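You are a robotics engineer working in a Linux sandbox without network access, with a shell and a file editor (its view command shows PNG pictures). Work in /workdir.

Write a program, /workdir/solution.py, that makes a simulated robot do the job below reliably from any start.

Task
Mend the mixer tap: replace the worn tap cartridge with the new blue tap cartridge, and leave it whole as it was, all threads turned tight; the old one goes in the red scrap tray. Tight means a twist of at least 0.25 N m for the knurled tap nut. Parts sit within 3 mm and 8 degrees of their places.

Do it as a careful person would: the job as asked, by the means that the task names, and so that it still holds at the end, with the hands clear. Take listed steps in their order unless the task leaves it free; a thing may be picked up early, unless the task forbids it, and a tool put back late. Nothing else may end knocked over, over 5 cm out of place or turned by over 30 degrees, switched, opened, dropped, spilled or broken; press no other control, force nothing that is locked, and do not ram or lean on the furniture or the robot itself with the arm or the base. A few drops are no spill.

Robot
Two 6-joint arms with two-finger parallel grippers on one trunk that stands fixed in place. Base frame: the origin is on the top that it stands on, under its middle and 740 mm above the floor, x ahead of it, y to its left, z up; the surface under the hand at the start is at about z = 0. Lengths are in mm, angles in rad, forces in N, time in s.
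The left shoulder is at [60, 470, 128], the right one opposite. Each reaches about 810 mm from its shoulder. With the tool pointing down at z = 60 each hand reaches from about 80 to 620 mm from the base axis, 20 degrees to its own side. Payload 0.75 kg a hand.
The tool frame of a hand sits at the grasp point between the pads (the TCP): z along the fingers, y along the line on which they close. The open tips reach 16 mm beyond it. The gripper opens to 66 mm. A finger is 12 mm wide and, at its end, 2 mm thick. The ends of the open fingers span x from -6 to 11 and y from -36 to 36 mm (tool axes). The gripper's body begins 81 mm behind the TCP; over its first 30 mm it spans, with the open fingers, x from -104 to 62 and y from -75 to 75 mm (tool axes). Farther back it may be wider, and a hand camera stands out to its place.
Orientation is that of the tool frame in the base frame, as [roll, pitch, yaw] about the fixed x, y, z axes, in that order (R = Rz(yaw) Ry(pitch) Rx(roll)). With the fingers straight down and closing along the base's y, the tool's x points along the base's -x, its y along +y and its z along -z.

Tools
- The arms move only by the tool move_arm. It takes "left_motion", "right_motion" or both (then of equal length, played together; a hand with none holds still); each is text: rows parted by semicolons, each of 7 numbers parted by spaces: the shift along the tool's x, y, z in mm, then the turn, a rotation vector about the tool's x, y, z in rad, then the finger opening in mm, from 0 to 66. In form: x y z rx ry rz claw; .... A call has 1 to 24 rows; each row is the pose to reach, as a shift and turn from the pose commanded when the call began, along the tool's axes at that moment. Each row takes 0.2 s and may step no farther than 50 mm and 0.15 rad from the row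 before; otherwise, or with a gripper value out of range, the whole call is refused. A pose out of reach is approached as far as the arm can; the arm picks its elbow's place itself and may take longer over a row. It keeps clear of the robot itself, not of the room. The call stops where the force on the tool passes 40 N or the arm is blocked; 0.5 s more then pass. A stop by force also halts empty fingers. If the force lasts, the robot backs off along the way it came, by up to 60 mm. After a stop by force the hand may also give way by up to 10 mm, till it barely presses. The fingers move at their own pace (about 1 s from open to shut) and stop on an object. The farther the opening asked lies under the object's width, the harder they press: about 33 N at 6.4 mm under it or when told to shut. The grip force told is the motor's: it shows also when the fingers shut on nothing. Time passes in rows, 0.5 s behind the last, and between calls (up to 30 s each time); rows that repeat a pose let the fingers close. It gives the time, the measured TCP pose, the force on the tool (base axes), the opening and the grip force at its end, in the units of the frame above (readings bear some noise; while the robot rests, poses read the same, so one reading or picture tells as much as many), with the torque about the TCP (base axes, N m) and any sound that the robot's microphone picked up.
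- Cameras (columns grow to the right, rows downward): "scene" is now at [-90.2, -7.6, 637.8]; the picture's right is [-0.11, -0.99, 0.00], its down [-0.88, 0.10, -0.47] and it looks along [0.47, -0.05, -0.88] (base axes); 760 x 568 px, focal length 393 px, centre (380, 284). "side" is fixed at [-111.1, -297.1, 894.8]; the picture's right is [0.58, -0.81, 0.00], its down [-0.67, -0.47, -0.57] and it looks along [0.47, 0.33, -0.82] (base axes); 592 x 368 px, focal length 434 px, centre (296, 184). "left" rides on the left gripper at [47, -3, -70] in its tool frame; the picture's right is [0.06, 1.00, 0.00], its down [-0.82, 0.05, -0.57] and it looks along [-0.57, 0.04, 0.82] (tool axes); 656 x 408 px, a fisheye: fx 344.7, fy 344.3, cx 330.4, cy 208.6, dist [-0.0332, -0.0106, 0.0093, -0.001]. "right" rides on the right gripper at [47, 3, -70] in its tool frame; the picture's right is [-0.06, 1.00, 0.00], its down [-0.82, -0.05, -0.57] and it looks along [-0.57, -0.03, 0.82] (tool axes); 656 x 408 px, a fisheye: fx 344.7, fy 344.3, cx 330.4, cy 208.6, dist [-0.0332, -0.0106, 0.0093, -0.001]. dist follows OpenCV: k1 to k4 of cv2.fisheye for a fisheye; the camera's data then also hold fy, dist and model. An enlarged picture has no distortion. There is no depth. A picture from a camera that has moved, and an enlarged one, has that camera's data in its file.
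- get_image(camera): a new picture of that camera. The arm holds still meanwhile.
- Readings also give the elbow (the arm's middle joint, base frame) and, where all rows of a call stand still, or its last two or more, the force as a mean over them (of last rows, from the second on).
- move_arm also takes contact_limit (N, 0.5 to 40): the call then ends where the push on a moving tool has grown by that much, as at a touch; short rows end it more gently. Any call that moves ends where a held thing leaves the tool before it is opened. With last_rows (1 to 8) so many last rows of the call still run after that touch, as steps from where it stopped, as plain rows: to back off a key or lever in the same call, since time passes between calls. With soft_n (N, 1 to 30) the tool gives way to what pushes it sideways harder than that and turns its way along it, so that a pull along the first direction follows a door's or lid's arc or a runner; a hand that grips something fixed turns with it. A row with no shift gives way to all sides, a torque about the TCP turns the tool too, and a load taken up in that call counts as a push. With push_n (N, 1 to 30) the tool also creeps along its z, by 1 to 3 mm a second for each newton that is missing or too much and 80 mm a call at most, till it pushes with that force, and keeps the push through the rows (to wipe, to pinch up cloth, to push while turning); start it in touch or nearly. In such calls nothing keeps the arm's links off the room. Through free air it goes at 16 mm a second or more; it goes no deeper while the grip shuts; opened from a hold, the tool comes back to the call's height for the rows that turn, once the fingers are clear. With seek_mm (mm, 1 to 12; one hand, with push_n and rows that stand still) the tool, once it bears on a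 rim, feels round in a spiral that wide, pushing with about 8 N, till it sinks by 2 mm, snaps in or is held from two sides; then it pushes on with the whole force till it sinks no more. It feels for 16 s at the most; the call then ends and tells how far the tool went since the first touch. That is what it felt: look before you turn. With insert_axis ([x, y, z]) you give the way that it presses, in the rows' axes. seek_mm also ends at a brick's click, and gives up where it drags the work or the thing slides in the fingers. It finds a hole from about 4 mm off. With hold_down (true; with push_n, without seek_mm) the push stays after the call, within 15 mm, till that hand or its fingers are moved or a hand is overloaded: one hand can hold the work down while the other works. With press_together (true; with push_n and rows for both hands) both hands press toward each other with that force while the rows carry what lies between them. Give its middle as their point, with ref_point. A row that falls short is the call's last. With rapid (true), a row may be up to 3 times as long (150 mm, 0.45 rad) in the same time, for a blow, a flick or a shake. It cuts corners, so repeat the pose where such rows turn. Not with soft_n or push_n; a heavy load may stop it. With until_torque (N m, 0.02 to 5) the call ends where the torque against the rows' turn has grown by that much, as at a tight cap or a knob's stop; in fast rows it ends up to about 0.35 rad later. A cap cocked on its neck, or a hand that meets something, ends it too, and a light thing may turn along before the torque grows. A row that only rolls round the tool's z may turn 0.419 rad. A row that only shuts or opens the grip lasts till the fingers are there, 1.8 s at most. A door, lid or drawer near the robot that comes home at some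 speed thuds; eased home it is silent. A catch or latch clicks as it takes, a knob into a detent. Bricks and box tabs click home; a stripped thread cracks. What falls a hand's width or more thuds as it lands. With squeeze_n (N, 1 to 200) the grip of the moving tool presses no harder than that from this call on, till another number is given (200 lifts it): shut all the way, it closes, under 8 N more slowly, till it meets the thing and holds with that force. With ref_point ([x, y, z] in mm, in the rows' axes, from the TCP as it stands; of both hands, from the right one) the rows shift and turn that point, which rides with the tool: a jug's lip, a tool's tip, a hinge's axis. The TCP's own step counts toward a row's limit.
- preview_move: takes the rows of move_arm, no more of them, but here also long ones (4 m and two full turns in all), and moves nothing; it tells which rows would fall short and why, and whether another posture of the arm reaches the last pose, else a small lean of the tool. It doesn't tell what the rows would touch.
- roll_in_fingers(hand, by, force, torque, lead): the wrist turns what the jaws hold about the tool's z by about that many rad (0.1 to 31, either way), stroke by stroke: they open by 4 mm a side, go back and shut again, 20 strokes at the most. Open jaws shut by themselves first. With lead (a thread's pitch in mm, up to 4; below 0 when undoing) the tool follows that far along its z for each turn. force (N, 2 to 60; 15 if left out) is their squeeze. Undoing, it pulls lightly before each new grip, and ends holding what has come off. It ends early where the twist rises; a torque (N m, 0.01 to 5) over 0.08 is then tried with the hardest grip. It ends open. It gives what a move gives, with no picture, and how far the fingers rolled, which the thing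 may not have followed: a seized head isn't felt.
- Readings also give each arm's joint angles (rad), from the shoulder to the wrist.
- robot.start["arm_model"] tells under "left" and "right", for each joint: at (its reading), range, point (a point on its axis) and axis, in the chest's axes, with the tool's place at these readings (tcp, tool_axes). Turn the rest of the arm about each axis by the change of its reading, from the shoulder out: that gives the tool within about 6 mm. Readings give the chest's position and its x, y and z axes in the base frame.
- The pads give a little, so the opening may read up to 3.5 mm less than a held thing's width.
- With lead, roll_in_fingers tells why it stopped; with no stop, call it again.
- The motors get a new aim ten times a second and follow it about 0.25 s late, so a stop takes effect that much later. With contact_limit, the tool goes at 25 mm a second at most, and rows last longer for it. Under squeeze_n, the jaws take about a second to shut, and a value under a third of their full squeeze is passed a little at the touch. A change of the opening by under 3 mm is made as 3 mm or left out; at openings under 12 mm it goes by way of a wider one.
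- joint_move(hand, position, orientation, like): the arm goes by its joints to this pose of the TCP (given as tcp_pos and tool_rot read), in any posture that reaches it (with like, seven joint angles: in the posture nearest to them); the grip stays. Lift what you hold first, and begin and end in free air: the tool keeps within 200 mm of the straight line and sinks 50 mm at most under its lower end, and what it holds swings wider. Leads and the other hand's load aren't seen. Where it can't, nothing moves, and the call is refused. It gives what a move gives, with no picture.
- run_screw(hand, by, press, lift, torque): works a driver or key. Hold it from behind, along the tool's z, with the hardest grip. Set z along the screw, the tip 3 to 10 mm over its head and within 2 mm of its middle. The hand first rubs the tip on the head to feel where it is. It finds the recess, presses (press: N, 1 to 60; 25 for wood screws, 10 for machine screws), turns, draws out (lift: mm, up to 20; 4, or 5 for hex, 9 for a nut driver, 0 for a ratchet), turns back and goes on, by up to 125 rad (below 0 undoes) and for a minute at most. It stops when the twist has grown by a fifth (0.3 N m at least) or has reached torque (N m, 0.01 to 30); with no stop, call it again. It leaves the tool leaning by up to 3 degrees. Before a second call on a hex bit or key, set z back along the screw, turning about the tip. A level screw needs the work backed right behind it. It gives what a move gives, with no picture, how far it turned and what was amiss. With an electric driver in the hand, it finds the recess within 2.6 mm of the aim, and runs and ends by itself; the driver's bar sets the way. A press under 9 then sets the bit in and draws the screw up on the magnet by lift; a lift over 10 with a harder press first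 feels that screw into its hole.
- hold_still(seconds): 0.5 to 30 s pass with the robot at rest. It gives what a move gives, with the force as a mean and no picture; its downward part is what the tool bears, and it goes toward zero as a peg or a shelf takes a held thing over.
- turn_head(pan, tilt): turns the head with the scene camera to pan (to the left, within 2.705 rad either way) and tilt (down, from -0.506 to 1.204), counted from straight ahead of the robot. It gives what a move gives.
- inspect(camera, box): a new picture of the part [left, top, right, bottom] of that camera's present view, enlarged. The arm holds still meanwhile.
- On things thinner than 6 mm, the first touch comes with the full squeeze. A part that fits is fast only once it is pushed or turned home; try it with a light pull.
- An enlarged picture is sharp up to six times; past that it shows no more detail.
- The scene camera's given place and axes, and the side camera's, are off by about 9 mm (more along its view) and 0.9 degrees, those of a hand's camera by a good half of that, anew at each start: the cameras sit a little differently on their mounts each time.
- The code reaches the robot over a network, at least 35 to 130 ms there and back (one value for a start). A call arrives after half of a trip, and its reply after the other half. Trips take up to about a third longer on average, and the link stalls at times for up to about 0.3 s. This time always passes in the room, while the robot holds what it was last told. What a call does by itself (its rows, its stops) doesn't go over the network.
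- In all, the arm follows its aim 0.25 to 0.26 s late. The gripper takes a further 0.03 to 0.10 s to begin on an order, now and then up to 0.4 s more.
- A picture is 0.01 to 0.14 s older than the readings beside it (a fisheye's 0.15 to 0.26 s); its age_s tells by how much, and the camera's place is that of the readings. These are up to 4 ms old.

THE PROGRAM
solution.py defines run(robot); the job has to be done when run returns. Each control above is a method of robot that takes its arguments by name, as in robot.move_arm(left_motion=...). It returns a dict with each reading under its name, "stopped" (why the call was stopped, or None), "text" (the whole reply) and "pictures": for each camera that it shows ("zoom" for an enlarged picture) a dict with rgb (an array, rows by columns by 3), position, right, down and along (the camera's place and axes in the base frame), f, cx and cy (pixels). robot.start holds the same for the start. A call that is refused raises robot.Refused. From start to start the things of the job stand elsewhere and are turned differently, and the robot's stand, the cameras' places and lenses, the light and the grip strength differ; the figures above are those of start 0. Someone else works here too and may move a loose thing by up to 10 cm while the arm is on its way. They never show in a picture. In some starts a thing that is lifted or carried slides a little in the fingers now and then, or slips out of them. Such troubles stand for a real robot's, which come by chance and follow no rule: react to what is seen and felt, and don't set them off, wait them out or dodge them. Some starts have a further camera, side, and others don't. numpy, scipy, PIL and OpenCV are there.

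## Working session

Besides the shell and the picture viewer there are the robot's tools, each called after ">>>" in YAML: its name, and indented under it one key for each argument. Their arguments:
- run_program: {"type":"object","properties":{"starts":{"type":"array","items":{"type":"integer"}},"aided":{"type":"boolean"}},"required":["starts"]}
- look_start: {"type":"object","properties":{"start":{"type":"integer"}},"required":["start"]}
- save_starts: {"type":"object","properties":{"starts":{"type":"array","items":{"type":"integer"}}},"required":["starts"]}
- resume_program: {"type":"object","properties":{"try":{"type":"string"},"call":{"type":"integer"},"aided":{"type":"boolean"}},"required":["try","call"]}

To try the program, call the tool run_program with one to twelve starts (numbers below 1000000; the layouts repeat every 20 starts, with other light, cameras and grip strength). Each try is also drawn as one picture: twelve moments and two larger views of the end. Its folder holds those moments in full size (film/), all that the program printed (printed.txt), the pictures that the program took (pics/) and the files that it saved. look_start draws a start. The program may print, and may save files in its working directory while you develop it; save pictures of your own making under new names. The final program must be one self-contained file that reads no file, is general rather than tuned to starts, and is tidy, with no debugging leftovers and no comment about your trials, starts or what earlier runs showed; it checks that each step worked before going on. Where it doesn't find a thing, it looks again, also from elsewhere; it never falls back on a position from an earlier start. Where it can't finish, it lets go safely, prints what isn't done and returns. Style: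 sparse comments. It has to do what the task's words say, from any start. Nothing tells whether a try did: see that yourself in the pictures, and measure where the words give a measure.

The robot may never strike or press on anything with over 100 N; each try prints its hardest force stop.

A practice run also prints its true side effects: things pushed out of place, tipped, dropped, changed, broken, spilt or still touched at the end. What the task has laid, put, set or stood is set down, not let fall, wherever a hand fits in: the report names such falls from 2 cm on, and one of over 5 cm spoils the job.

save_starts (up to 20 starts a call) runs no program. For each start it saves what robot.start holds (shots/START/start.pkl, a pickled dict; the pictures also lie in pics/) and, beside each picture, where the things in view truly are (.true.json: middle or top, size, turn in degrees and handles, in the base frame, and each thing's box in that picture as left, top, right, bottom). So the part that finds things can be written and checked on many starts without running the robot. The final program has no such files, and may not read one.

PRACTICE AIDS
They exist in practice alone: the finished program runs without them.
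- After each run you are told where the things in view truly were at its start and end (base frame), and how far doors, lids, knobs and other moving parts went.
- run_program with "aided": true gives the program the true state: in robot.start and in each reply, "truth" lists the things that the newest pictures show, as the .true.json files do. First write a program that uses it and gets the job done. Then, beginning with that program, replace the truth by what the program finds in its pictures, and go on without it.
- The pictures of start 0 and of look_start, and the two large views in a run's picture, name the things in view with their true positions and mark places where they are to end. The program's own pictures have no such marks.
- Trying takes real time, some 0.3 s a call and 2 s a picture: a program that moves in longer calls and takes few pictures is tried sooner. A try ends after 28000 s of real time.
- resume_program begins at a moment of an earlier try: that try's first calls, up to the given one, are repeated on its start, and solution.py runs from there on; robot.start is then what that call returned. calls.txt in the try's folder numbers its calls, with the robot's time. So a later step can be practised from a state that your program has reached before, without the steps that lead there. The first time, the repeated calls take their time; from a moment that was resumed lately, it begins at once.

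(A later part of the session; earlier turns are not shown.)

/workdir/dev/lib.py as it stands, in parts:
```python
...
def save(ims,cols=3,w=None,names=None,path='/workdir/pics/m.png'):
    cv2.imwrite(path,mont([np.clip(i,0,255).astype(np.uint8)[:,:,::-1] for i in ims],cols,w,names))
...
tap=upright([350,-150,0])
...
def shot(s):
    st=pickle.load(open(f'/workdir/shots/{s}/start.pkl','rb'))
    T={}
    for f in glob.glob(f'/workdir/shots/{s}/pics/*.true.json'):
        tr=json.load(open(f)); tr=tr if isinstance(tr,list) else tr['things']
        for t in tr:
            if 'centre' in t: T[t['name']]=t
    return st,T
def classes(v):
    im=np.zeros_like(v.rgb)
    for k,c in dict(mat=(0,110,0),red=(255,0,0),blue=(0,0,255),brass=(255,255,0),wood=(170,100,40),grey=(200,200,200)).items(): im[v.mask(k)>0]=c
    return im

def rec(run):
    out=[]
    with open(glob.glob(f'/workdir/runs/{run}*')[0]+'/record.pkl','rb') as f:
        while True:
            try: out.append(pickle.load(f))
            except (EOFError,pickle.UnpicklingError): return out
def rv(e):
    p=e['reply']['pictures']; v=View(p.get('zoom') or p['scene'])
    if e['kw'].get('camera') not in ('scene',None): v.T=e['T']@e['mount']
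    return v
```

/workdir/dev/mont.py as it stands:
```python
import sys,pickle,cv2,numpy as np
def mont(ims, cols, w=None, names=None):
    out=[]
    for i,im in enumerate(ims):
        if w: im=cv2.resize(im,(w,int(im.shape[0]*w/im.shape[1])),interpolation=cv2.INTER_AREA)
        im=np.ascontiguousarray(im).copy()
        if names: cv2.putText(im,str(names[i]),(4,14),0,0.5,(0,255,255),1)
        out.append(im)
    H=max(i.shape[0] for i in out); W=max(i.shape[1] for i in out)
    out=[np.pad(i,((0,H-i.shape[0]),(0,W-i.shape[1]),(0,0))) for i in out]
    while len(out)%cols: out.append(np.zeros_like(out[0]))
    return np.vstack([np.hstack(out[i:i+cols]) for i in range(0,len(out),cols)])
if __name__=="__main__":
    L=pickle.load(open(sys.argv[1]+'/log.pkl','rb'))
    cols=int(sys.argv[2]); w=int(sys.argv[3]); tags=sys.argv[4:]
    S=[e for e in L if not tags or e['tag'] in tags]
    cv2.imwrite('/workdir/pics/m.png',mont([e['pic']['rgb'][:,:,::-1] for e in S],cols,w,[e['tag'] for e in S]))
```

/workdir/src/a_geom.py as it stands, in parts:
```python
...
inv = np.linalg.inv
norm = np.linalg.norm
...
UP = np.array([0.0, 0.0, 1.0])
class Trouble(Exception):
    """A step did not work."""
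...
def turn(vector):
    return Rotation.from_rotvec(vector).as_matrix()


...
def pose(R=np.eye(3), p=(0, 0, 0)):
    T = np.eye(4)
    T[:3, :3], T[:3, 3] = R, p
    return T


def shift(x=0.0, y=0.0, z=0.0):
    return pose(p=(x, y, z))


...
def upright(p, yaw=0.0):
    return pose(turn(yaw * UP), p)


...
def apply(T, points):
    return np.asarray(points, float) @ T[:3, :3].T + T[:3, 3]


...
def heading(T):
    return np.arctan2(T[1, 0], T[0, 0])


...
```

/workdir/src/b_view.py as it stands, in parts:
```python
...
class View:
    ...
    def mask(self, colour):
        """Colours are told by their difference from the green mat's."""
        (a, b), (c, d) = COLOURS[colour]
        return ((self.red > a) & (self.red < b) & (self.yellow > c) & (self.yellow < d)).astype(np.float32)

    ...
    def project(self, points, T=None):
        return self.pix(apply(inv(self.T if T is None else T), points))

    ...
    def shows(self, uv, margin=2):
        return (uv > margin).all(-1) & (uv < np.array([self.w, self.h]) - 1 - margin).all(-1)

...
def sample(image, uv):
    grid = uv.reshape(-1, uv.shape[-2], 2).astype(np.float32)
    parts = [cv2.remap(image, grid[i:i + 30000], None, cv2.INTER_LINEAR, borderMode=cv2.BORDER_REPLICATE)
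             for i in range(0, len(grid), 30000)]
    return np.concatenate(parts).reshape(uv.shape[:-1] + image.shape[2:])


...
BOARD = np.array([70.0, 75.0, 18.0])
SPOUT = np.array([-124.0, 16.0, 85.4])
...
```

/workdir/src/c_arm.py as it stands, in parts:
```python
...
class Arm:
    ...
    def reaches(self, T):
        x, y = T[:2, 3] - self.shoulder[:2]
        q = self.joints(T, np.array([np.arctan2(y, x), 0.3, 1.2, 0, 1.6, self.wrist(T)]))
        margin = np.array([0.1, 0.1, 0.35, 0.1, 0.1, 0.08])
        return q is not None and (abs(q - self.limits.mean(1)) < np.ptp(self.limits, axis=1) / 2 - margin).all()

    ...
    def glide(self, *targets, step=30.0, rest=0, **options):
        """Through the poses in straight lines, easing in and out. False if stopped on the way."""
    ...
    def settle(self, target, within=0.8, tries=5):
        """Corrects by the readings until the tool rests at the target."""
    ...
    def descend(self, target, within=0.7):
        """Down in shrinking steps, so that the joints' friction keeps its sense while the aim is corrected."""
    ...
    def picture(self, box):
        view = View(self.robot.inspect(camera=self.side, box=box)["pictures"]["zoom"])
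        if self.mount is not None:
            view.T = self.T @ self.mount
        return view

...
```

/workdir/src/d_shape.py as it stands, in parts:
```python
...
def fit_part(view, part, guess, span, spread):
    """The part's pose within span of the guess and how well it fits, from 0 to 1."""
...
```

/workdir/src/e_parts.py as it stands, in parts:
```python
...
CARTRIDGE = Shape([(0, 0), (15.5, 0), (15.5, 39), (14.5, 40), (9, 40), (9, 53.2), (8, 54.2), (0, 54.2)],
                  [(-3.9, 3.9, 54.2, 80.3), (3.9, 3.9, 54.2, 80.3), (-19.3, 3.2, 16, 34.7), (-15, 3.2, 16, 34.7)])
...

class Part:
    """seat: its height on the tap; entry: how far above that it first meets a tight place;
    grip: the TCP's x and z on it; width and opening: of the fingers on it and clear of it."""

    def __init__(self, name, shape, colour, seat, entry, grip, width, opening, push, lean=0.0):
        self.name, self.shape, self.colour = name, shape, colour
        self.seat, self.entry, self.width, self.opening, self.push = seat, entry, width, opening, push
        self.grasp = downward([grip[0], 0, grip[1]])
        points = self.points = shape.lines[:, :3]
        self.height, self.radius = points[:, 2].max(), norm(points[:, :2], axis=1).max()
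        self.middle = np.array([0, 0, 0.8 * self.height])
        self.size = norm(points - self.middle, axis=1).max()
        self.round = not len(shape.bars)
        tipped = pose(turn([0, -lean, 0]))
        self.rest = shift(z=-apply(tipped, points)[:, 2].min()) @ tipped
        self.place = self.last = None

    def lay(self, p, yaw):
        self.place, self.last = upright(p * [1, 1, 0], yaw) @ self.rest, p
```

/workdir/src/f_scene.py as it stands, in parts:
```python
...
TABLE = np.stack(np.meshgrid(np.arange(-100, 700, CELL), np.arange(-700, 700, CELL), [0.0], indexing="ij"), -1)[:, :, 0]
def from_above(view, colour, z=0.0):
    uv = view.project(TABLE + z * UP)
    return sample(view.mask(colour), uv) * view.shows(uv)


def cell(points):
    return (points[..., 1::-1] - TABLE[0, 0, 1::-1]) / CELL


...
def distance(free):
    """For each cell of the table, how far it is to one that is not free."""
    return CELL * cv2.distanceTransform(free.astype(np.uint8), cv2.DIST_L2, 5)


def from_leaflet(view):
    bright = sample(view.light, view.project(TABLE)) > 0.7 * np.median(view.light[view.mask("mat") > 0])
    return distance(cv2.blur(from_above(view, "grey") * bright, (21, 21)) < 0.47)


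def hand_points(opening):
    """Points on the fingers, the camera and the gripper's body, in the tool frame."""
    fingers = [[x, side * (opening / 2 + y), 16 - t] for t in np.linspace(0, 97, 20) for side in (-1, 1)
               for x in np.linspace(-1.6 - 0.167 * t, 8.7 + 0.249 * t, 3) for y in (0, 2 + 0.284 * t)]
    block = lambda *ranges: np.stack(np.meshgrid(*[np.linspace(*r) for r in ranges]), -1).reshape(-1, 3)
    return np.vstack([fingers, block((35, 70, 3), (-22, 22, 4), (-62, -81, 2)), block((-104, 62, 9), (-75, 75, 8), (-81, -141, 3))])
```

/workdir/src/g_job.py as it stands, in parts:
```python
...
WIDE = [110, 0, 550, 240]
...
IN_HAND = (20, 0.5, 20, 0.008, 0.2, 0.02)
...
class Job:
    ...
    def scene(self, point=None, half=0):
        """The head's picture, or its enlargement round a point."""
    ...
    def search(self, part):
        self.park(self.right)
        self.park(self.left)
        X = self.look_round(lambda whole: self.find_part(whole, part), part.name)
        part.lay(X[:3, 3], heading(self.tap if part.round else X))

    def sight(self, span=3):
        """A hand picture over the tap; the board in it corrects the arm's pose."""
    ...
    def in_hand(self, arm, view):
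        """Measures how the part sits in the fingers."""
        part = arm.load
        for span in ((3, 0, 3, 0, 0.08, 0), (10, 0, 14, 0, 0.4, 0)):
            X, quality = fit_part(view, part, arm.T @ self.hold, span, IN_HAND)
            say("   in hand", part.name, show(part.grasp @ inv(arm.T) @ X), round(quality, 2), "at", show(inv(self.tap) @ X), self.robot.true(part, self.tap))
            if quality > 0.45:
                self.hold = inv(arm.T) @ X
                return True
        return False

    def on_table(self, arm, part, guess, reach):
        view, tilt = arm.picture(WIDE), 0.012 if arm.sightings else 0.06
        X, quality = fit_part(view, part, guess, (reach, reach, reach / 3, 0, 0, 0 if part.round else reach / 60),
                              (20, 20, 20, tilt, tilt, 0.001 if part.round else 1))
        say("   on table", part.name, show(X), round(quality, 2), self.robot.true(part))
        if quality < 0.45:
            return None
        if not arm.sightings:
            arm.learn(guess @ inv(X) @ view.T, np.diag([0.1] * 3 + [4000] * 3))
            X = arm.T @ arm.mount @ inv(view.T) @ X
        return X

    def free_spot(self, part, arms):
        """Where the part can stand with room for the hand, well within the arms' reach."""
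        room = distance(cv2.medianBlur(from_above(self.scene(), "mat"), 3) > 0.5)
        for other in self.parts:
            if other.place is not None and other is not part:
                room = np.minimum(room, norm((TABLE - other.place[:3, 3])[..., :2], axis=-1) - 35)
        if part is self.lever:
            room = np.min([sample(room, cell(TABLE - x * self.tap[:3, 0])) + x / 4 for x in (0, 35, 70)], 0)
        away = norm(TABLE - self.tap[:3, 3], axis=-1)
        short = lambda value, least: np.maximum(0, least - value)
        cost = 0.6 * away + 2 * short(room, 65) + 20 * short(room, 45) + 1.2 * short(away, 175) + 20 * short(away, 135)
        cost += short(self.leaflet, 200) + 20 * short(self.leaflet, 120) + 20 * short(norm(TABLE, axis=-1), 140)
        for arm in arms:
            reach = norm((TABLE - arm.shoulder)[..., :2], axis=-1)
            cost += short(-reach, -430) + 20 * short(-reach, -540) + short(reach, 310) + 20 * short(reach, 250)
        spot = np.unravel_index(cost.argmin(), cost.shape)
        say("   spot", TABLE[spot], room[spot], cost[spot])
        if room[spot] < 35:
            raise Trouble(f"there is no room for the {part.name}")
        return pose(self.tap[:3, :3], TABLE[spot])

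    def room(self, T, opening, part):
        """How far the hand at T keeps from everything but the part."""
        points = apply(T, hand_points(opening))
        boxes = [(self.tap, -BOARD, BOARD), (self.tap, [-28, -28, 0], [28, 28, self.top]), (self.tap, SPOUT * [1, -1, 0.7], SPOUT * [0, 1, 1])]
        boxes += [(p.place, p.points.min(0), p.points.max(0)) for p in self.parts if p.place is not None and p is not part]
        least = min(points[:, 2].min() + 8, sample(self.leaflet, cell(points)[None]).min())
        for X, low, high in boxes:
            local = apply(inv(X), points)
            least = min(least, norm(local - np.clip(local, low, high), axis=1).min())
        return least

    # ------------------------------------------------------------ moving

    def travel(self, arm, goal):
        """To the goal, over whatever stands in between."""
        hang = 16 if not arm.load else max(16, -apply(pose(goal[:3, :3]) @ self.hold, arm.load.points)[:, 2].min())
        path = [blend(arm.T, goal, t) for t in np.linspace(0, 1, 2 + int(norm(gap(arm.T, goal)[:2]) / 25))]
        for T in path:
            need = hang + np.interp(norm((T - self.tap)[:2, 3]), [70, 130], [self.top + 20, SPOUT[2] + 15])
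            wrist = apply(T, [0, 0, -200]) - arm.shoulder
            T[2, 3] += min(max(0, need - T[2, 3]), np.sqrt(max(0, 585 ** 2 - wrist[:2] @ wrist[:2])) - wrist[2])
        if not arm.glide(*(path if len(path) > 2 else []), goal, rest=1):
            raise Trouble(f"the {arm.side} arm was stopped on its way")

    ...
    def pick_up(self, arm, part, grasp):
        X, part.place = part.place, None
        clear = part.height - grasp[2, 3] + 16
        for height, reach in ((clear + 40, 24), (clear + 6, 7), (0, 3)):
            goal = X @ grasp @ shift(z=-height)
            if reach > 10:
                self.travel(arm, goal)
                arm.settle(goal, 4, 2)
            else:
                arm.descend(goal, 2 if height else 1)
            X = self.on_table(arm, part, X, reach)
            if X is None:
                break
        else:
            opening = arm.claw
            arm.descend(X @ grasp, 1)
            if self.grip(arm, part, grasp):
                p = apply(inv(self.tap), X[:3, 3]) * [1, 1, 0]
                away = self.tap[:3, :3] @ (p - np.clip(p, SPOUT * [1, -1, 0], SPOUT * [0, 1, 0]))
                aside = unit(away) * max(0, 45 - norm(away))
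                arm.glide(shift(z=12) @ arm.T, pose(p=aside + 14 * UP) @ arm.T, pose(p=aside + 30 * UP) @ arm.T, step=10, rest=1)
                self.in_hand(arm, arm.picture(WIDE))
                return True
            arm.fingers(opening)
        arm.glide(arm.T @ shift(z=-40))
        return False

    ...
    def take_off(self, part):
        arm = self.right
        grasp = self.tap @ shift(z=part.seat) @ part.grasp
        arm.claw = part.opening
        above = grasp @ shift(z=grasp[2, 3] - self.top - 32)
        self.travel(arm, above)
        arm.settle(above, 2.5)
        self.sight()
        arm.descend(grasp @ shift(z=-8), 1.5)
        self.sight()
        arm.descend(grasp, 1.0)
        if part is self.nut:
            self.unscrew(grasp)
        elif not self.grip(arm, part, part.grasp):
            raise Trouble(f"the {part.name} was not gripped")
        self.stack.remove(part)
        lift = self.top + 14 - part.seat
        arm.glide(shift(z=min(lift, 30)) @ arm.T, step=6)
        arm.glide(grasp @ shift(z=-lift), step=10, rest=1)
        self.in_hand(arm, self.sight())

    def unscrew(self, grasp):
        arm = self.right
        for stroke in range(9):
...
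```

```bash
cd /workdir && python - <<'E'
s=open('src/g_job.py').read()
a=s.index('    def free_spot'); b=s.index('    # ------------------------------------------------------------ moving')
s=s[:a]+'''    def free_spot(self, part, arms):
        """Where the part can stand with room for the hand, well within the arms' reach."""
        view = self.scene()
        things = sum(from_above(view, colour) for colour in ("blue", "brass", "red", "wood")) > 0.5
        free = (self.bare & ~things) | (from_above(view, "mat") > 0.5)
        room = distance(cv2.medianBlur(free.astype(np.uint8), 3))
        for X, low, high in self.boxes(part):
            room = np.minimum(room, from_box(TABLE, X, low - 200 * UP, high + 200 * UP))
        if part is self.lever:
            room = np.min([sample(room, cell(TABLE - x * self.tap[:3, 0])) + x / 4 for x in (0, 35, 70)], 0)
        away = norm(TABLE - self.tap[:3, 3], axis=-1)
        short = lambda value, least: np.maximum(0, least - value)
        cost = 0.6 * away + 1.2 * short(away, 170) + 2 * short(room, 65) + 20 * short(room, 42)
        cost += short(self.leaflet, 170) + 20 * short(self.leaflet, 110) + 20 * short(norm(TABLE, axis=-1), 140) + short(TABLE[..., 0], 100)
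        for arm in arms:
            reach = norm((TABLE - arm.shoulder)[..., :2], axis=-1)
            cost += 2 * short(-reach, -420) + 20 * short(-reach, -540) + short(reach, 270) + 20 * short(reach, 220)
        for index in np.argsort(cost, axis=None)[:3000:5]:
            spot = np.unravel_index(index, cost.shape)
            X = pose(self.tap[:3, :3], TABLE[spot])
            if room[spot] > 35 and self.room(X @ inv(self.hold), part.opening, part) > 14 and \\
                    all(arm.reaches(shift(z=60) @ X @ part.grasp) for arm in arms):
                say("   spot", TABLE[spot], room[spot], cost[spot])
                return X
        raise Trouble(f"there is no room for the {part.name}")

    def boxes(self, part):
        """What stands about, other than the part: each a pose with the low and the high corner."""
        fixed = [(self.tap, -BOARD, BOARD), (self.tap, [-28, -28, 0], [28, 28, self.top]),
                 (self.tap, SPOUT * [1, -1, 0.7], SPOUT * [0, 1, 1]), (np.eye(4), [-30, -30, 0], [30, 30, 600])]
        return fixed + [(p.place, p.points.min(0), p.points.max(0)) for p in self.parts if p.place is not None and p is not part]

    def room(self, T, opening, part):
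        """How far the hand at T keeps from everything but the part."""
        points = apply(T, hand_points(opening))
        if points[:, 2].min() < -1:
            return 0.0
        return min(sample(self.leaflet, cell(points)[None]).min(), *(from_box(points, *box).min() for box in self.boxes(part)))

'''+s[b:]
s=s.replace('''            need = hang + np.interp(norm((T - self.tap)[:2, 3]), [70, 130], [self.top + 20, SPOUT[2] + 15])
''','''            under = T[:3, 3] * [1, 1, 0] + 60 * UP
            low = arm is self.left and arm.load and min(from_box(under, *box) for box in self.boxes(arm.load)) > 65
            need = hang + np.interp(norm((T - self.tap)[:2, 3]), [70, 130], [self.top + 25, 46 if low else SPOUT[2] + 20])
''')
s=s.replace('''        for span in ((3, 0, 3, 0, 0.08, 0), (10, 0, 14, 0, 0.4, 0)):
            X, quality = fit_part(view, part, arm.T @ self.hold, span, IN_HAND)
''','''        for sunk, span in ((0, (3, 0, 3, 0, 0.08, 0)), (9, (7, 0, 14, 0, 0.16, 0)), (5, (10, 0, 18, 0, 0.6, 0))):
            X, quality = fit_part(view, part, shift(z=-sunk) @ arm.T @ self.hold, span, IN_HAND)
''')
s=s.replace('''    def on_table(self, arm, part, guess, reach):
        view, tilt = arm.picture(WIDE), 0.012 if arm.sightings else 0.06
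''','''    def on_table(self, arm, view, part, guess, reach):
        tilt = 0.012 if arm.sightings else 0.06
''')
s=s.replace('''            X = arm.T @ arm.mount @ inv(view.T) @ X
        return X
''','''            X, view.T = arm.T @ arm.mount @ inv(view.T) @ X, arm.T @ arm.mount
        return X
''')
s=s.replace('''            if reach > 10:
                self.travel(arm, goal)
                arm.settle(goal, 4, 2)
            else:
                arm.descend(goal, 2 if height else 1)
            X = self.on_table(arm, part, X, reach)
            if X is None:
                break
''','''            keyed = reach > 10 and part is self.new and arm is self.right
            if keyed:
                goal = X @ grasp @ pose(turn([0, 0.35, 0]), [24, 0, -height])
            if reach > 10:
                self.travel(arm, goal)
                arm.settle(goal, 4, 2)
            else:
                arm.descend(goal, 2 if height else 1)
            view = arm.picture(WIDE)
            X = self.on_table(arm, view, part, X, reach)
            if X is None:
                break
            if keyed and (angle := lug_angle(view, X)):
                part.lay(X[:3, 3], heading(X) + angle)
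                break
''')
s=s.replace('''        part.lay(X[:3, 3], heading(self.tap if part.round else X))
''','''        part.lay(X[:3, 3], heading(self.tap if part.round else X))
        self.bare = from_above(self.overview, "mat") > 0.5
''')
s=s.replace('''        self.in_hand(arm, self.sight())

    def unscrew''','''        self.in_hand(arm, self.sight())
        arm.glide(shift(z=max(0, self.top + 14 - (arm.T @ self.hold)[2, 3])) @ arm.T, step=8)

    def unscrew''')
open('src/g_job.py','w').write(s)

s=open('src/f_scene.py').read()
s=s.replace('''def hand_points''','''def from_box(points, X, low, high):
    local = apply(inv(X), points)
    return norm(local - np.clip(local, low, high), axis=-1)


def hand_points''')
open('src/f_scene.py','w').write(s)

s=open('src/e_parts.py').read()
s=s.replace('''class Part:''','''def lug_angle(view, X):
    """By which quarter turn the pose of a cartridge that is seen from above misses its lug."""
    lug = np.array([[x, y, z] for x in (-18.5, -17.5) for y in (-2, 0, 2) for z in (18, 26, 34)])
    body = CARTRIDGE.lines[norm(CARTRIDGE.lines[:, :2], axis=1) < 15.6, :3]
    outline = cv2.convexHull(view.project(apply(X, body * [1.05, 1.05, 1])).astype(np.float32))
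    scores = []
    for quarter in range(4):
        uv = view.project(apply(X @ upright([0, 0, 0], quarter * np.pi / 2), lug))
        clear = np.array([cv2.pointPolygonTest(outline, (u, v), False) < 0 for u, v in uv]) & view.shows(uv)
        scores.append((sample(view.mask("blue"), uv[None])[0, clear].sum() + 0.4) / (clear.sum() + 1))
    say("lug", np.array(scores))
    return np.argmax(scores) * np.pi / 2


class Part:''')
open('src/e_parts.py','w').write(s)
E
cat > dev/u8.py <<'E'
exec(open('/workdir/dev/lib.py').read())
def show(T): return "[%.1f %.1f %.1f | %.1f %.1f %.1f]" % (*T[:3, 3], *np.degrees([T[0, 2], T[1, 2], np.arctan2(T[1, 0], T[0, 0])]))
say=lambda *a: None
ims=[]
for s in range(20):
    st,T=shot(s)
    class Rb:
        start=st
        def get_image(s,**k): return st
    J=Job(Rb()); J.tap=upright(np.array(T['chrome dome']['centre'])*[1,1,0]); v=J.scene(); J.leaflet=from_leaflet(v); J.bare=from_above(v,'mat')>.5
    J.new.lay(np.array(T['blue tap cartridge']['centre'],float),0)
    im=np.stack([J.bare*120+(J.leaflet<1)*120]*3,-1).astype(np.uint8); out=[]; t=time.time()
    for p in J.stack[::-1]:
        J.hold=inv(p.grasp); J.stack.remove(p)
        X=J.free_spot(p,(J.right,J.left) if p is J.worn else (J.right,)); p.lay(X[:3,3],0); out.append(X[:2,3].astype(int).tolist())
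        cv2.circle(im,tuple(cell(X[:3,3]).astype(int).tolist()),6,dict(l=(255,255,255),d=(0,200,255),r=(255,0,0),n=(255,255,0),w=(255,0,255))[p.name[0]],-1)
    cv2.circle(im,tuple(cell(J.tap[:3,3]).astype(int).tolist()),7,(0,255,0),-1);cv2.circle(im,tuple(cell(J.new.place[:3,3]).astype(int).tolist()),5,(0,0,255),-1)
    print(s,J.tap[:2,3],out,round(time.time()-t,1)); ims.append(im[::-1,::-1][30:,90:].copy())
save(ims,5,280)
E
python dev/u8.py
```

```text
0 [ 350. -150.] [[288, -308], [196, -76], [356, -368], [128, -156], [140, 12]] 0.4
1 [ 300. -100.] [[172, -224], [116, -144], [320, -360], [136, -48], [136, 44]] 0.4
2 [ 200. -100.] [[76, -220], [44, -156], [328, -440], [256, -364], [132, 56]] 0.4
3 [250. -50.] [[120, -172], [196, -216], [200, -300], [332, -484], [128, 60]] 0.4
4 [250. -50.] [[156, -192], [224, -252], [300, -340], [80, -124], [128, 60]] 0.4
5 [ 250. -150.] [[92, -248], [76, -180], [192, -292], [140, -28], [132, 56]] 0.4
6 [ 200. -100.] [[88, -228], [36, -156], [232, -328], [328, -432], [132, 56]] 0.4
7 [ 200. -100.] [[276, -308], [136, -256], [348, -360], [48, -184], [132, 56]] 0.4
8 [250. -50.] [[144, -184], [224, -220], [140, -256], [20, -140], [128, 60]] 0.4
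9 [250. -50.] [[140, -180], [296, -260], [184, -232], [392, -276], [128, 60]] 0.4
10 [ 200. -100.] [[36, -200], [328, -452], [264, -364], [416, -504], [132, 56]] 0.4
11 [250. -50.] [[136, -176], [212, -220], [308, -192], [120, -256], [128, 60]] 0.4
12 [250. -50.] [[140, -180], [192, -228], [340, -344], [420, -352], [128, 60]] 0.4
13 [ 200. -100.] [[100, -236], [296, -340], [388, -364], [44, -164], [132, 56]] 0.4
14 [ 350. -150.] [[288, -308], [196, -76], [112, -152], [316, -392], [140, 12]] 0.4
15 [ 200. -100.] [[100, -236], [28, -156], [212, -308], [332, -484], [132, 56]] 0.4
16 [250. -50.] [[100, -148], [164, -212], [84, -212], [328, -424], [128, 60]] 0.4
17 [250. -50.] [[144, -196], [96, -120], [296, -352], [148, -268], [128, 64]] 0.6
18 [250. -50.] [[140, -180], [352, -204], [176, -240], [296, -340], [128, 60]] 0.4
19 [250. -50.] [[124, -168], [296, -216], [280, -312], [100, -248], [128, 60]] 0.4
```

View /workdir/pics/m.png

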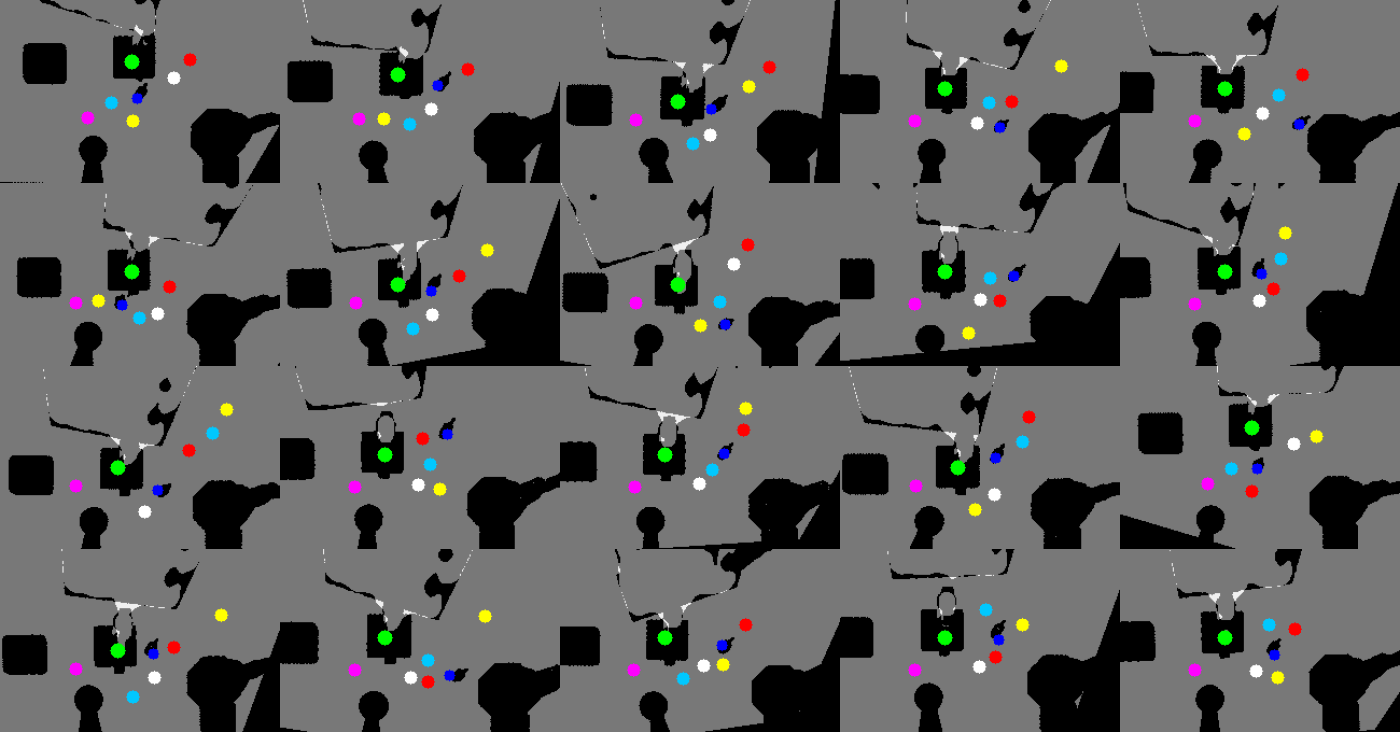

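```bash
cd /workdir && sed -i 's/short(self.leaflet, 170)/short(self.leaflet, 145)/' src/g_job.py && cat > dev/u9.py <<'E'
exec(open('/workdir/dev/lib.py').read())
ims=[]
for r in ('015_start4','015_start7','015_start5'):
    R=rec(r); e=[e for e in R[1:] if e['name']=='get_image'][-1]; v=rv(e); del R
    c=v.project(np.array([150,-150,0.])).astype(int); b=np.s_[c[1]-150:c[1]+150,c[0]-170:c[0]+170]
    ims+= [v.rgb[b],classes(v)[b]]
save(ims[::2]+ims[1::2],3,500)
E
python dev/u9.py
```

```text
(no output)
```

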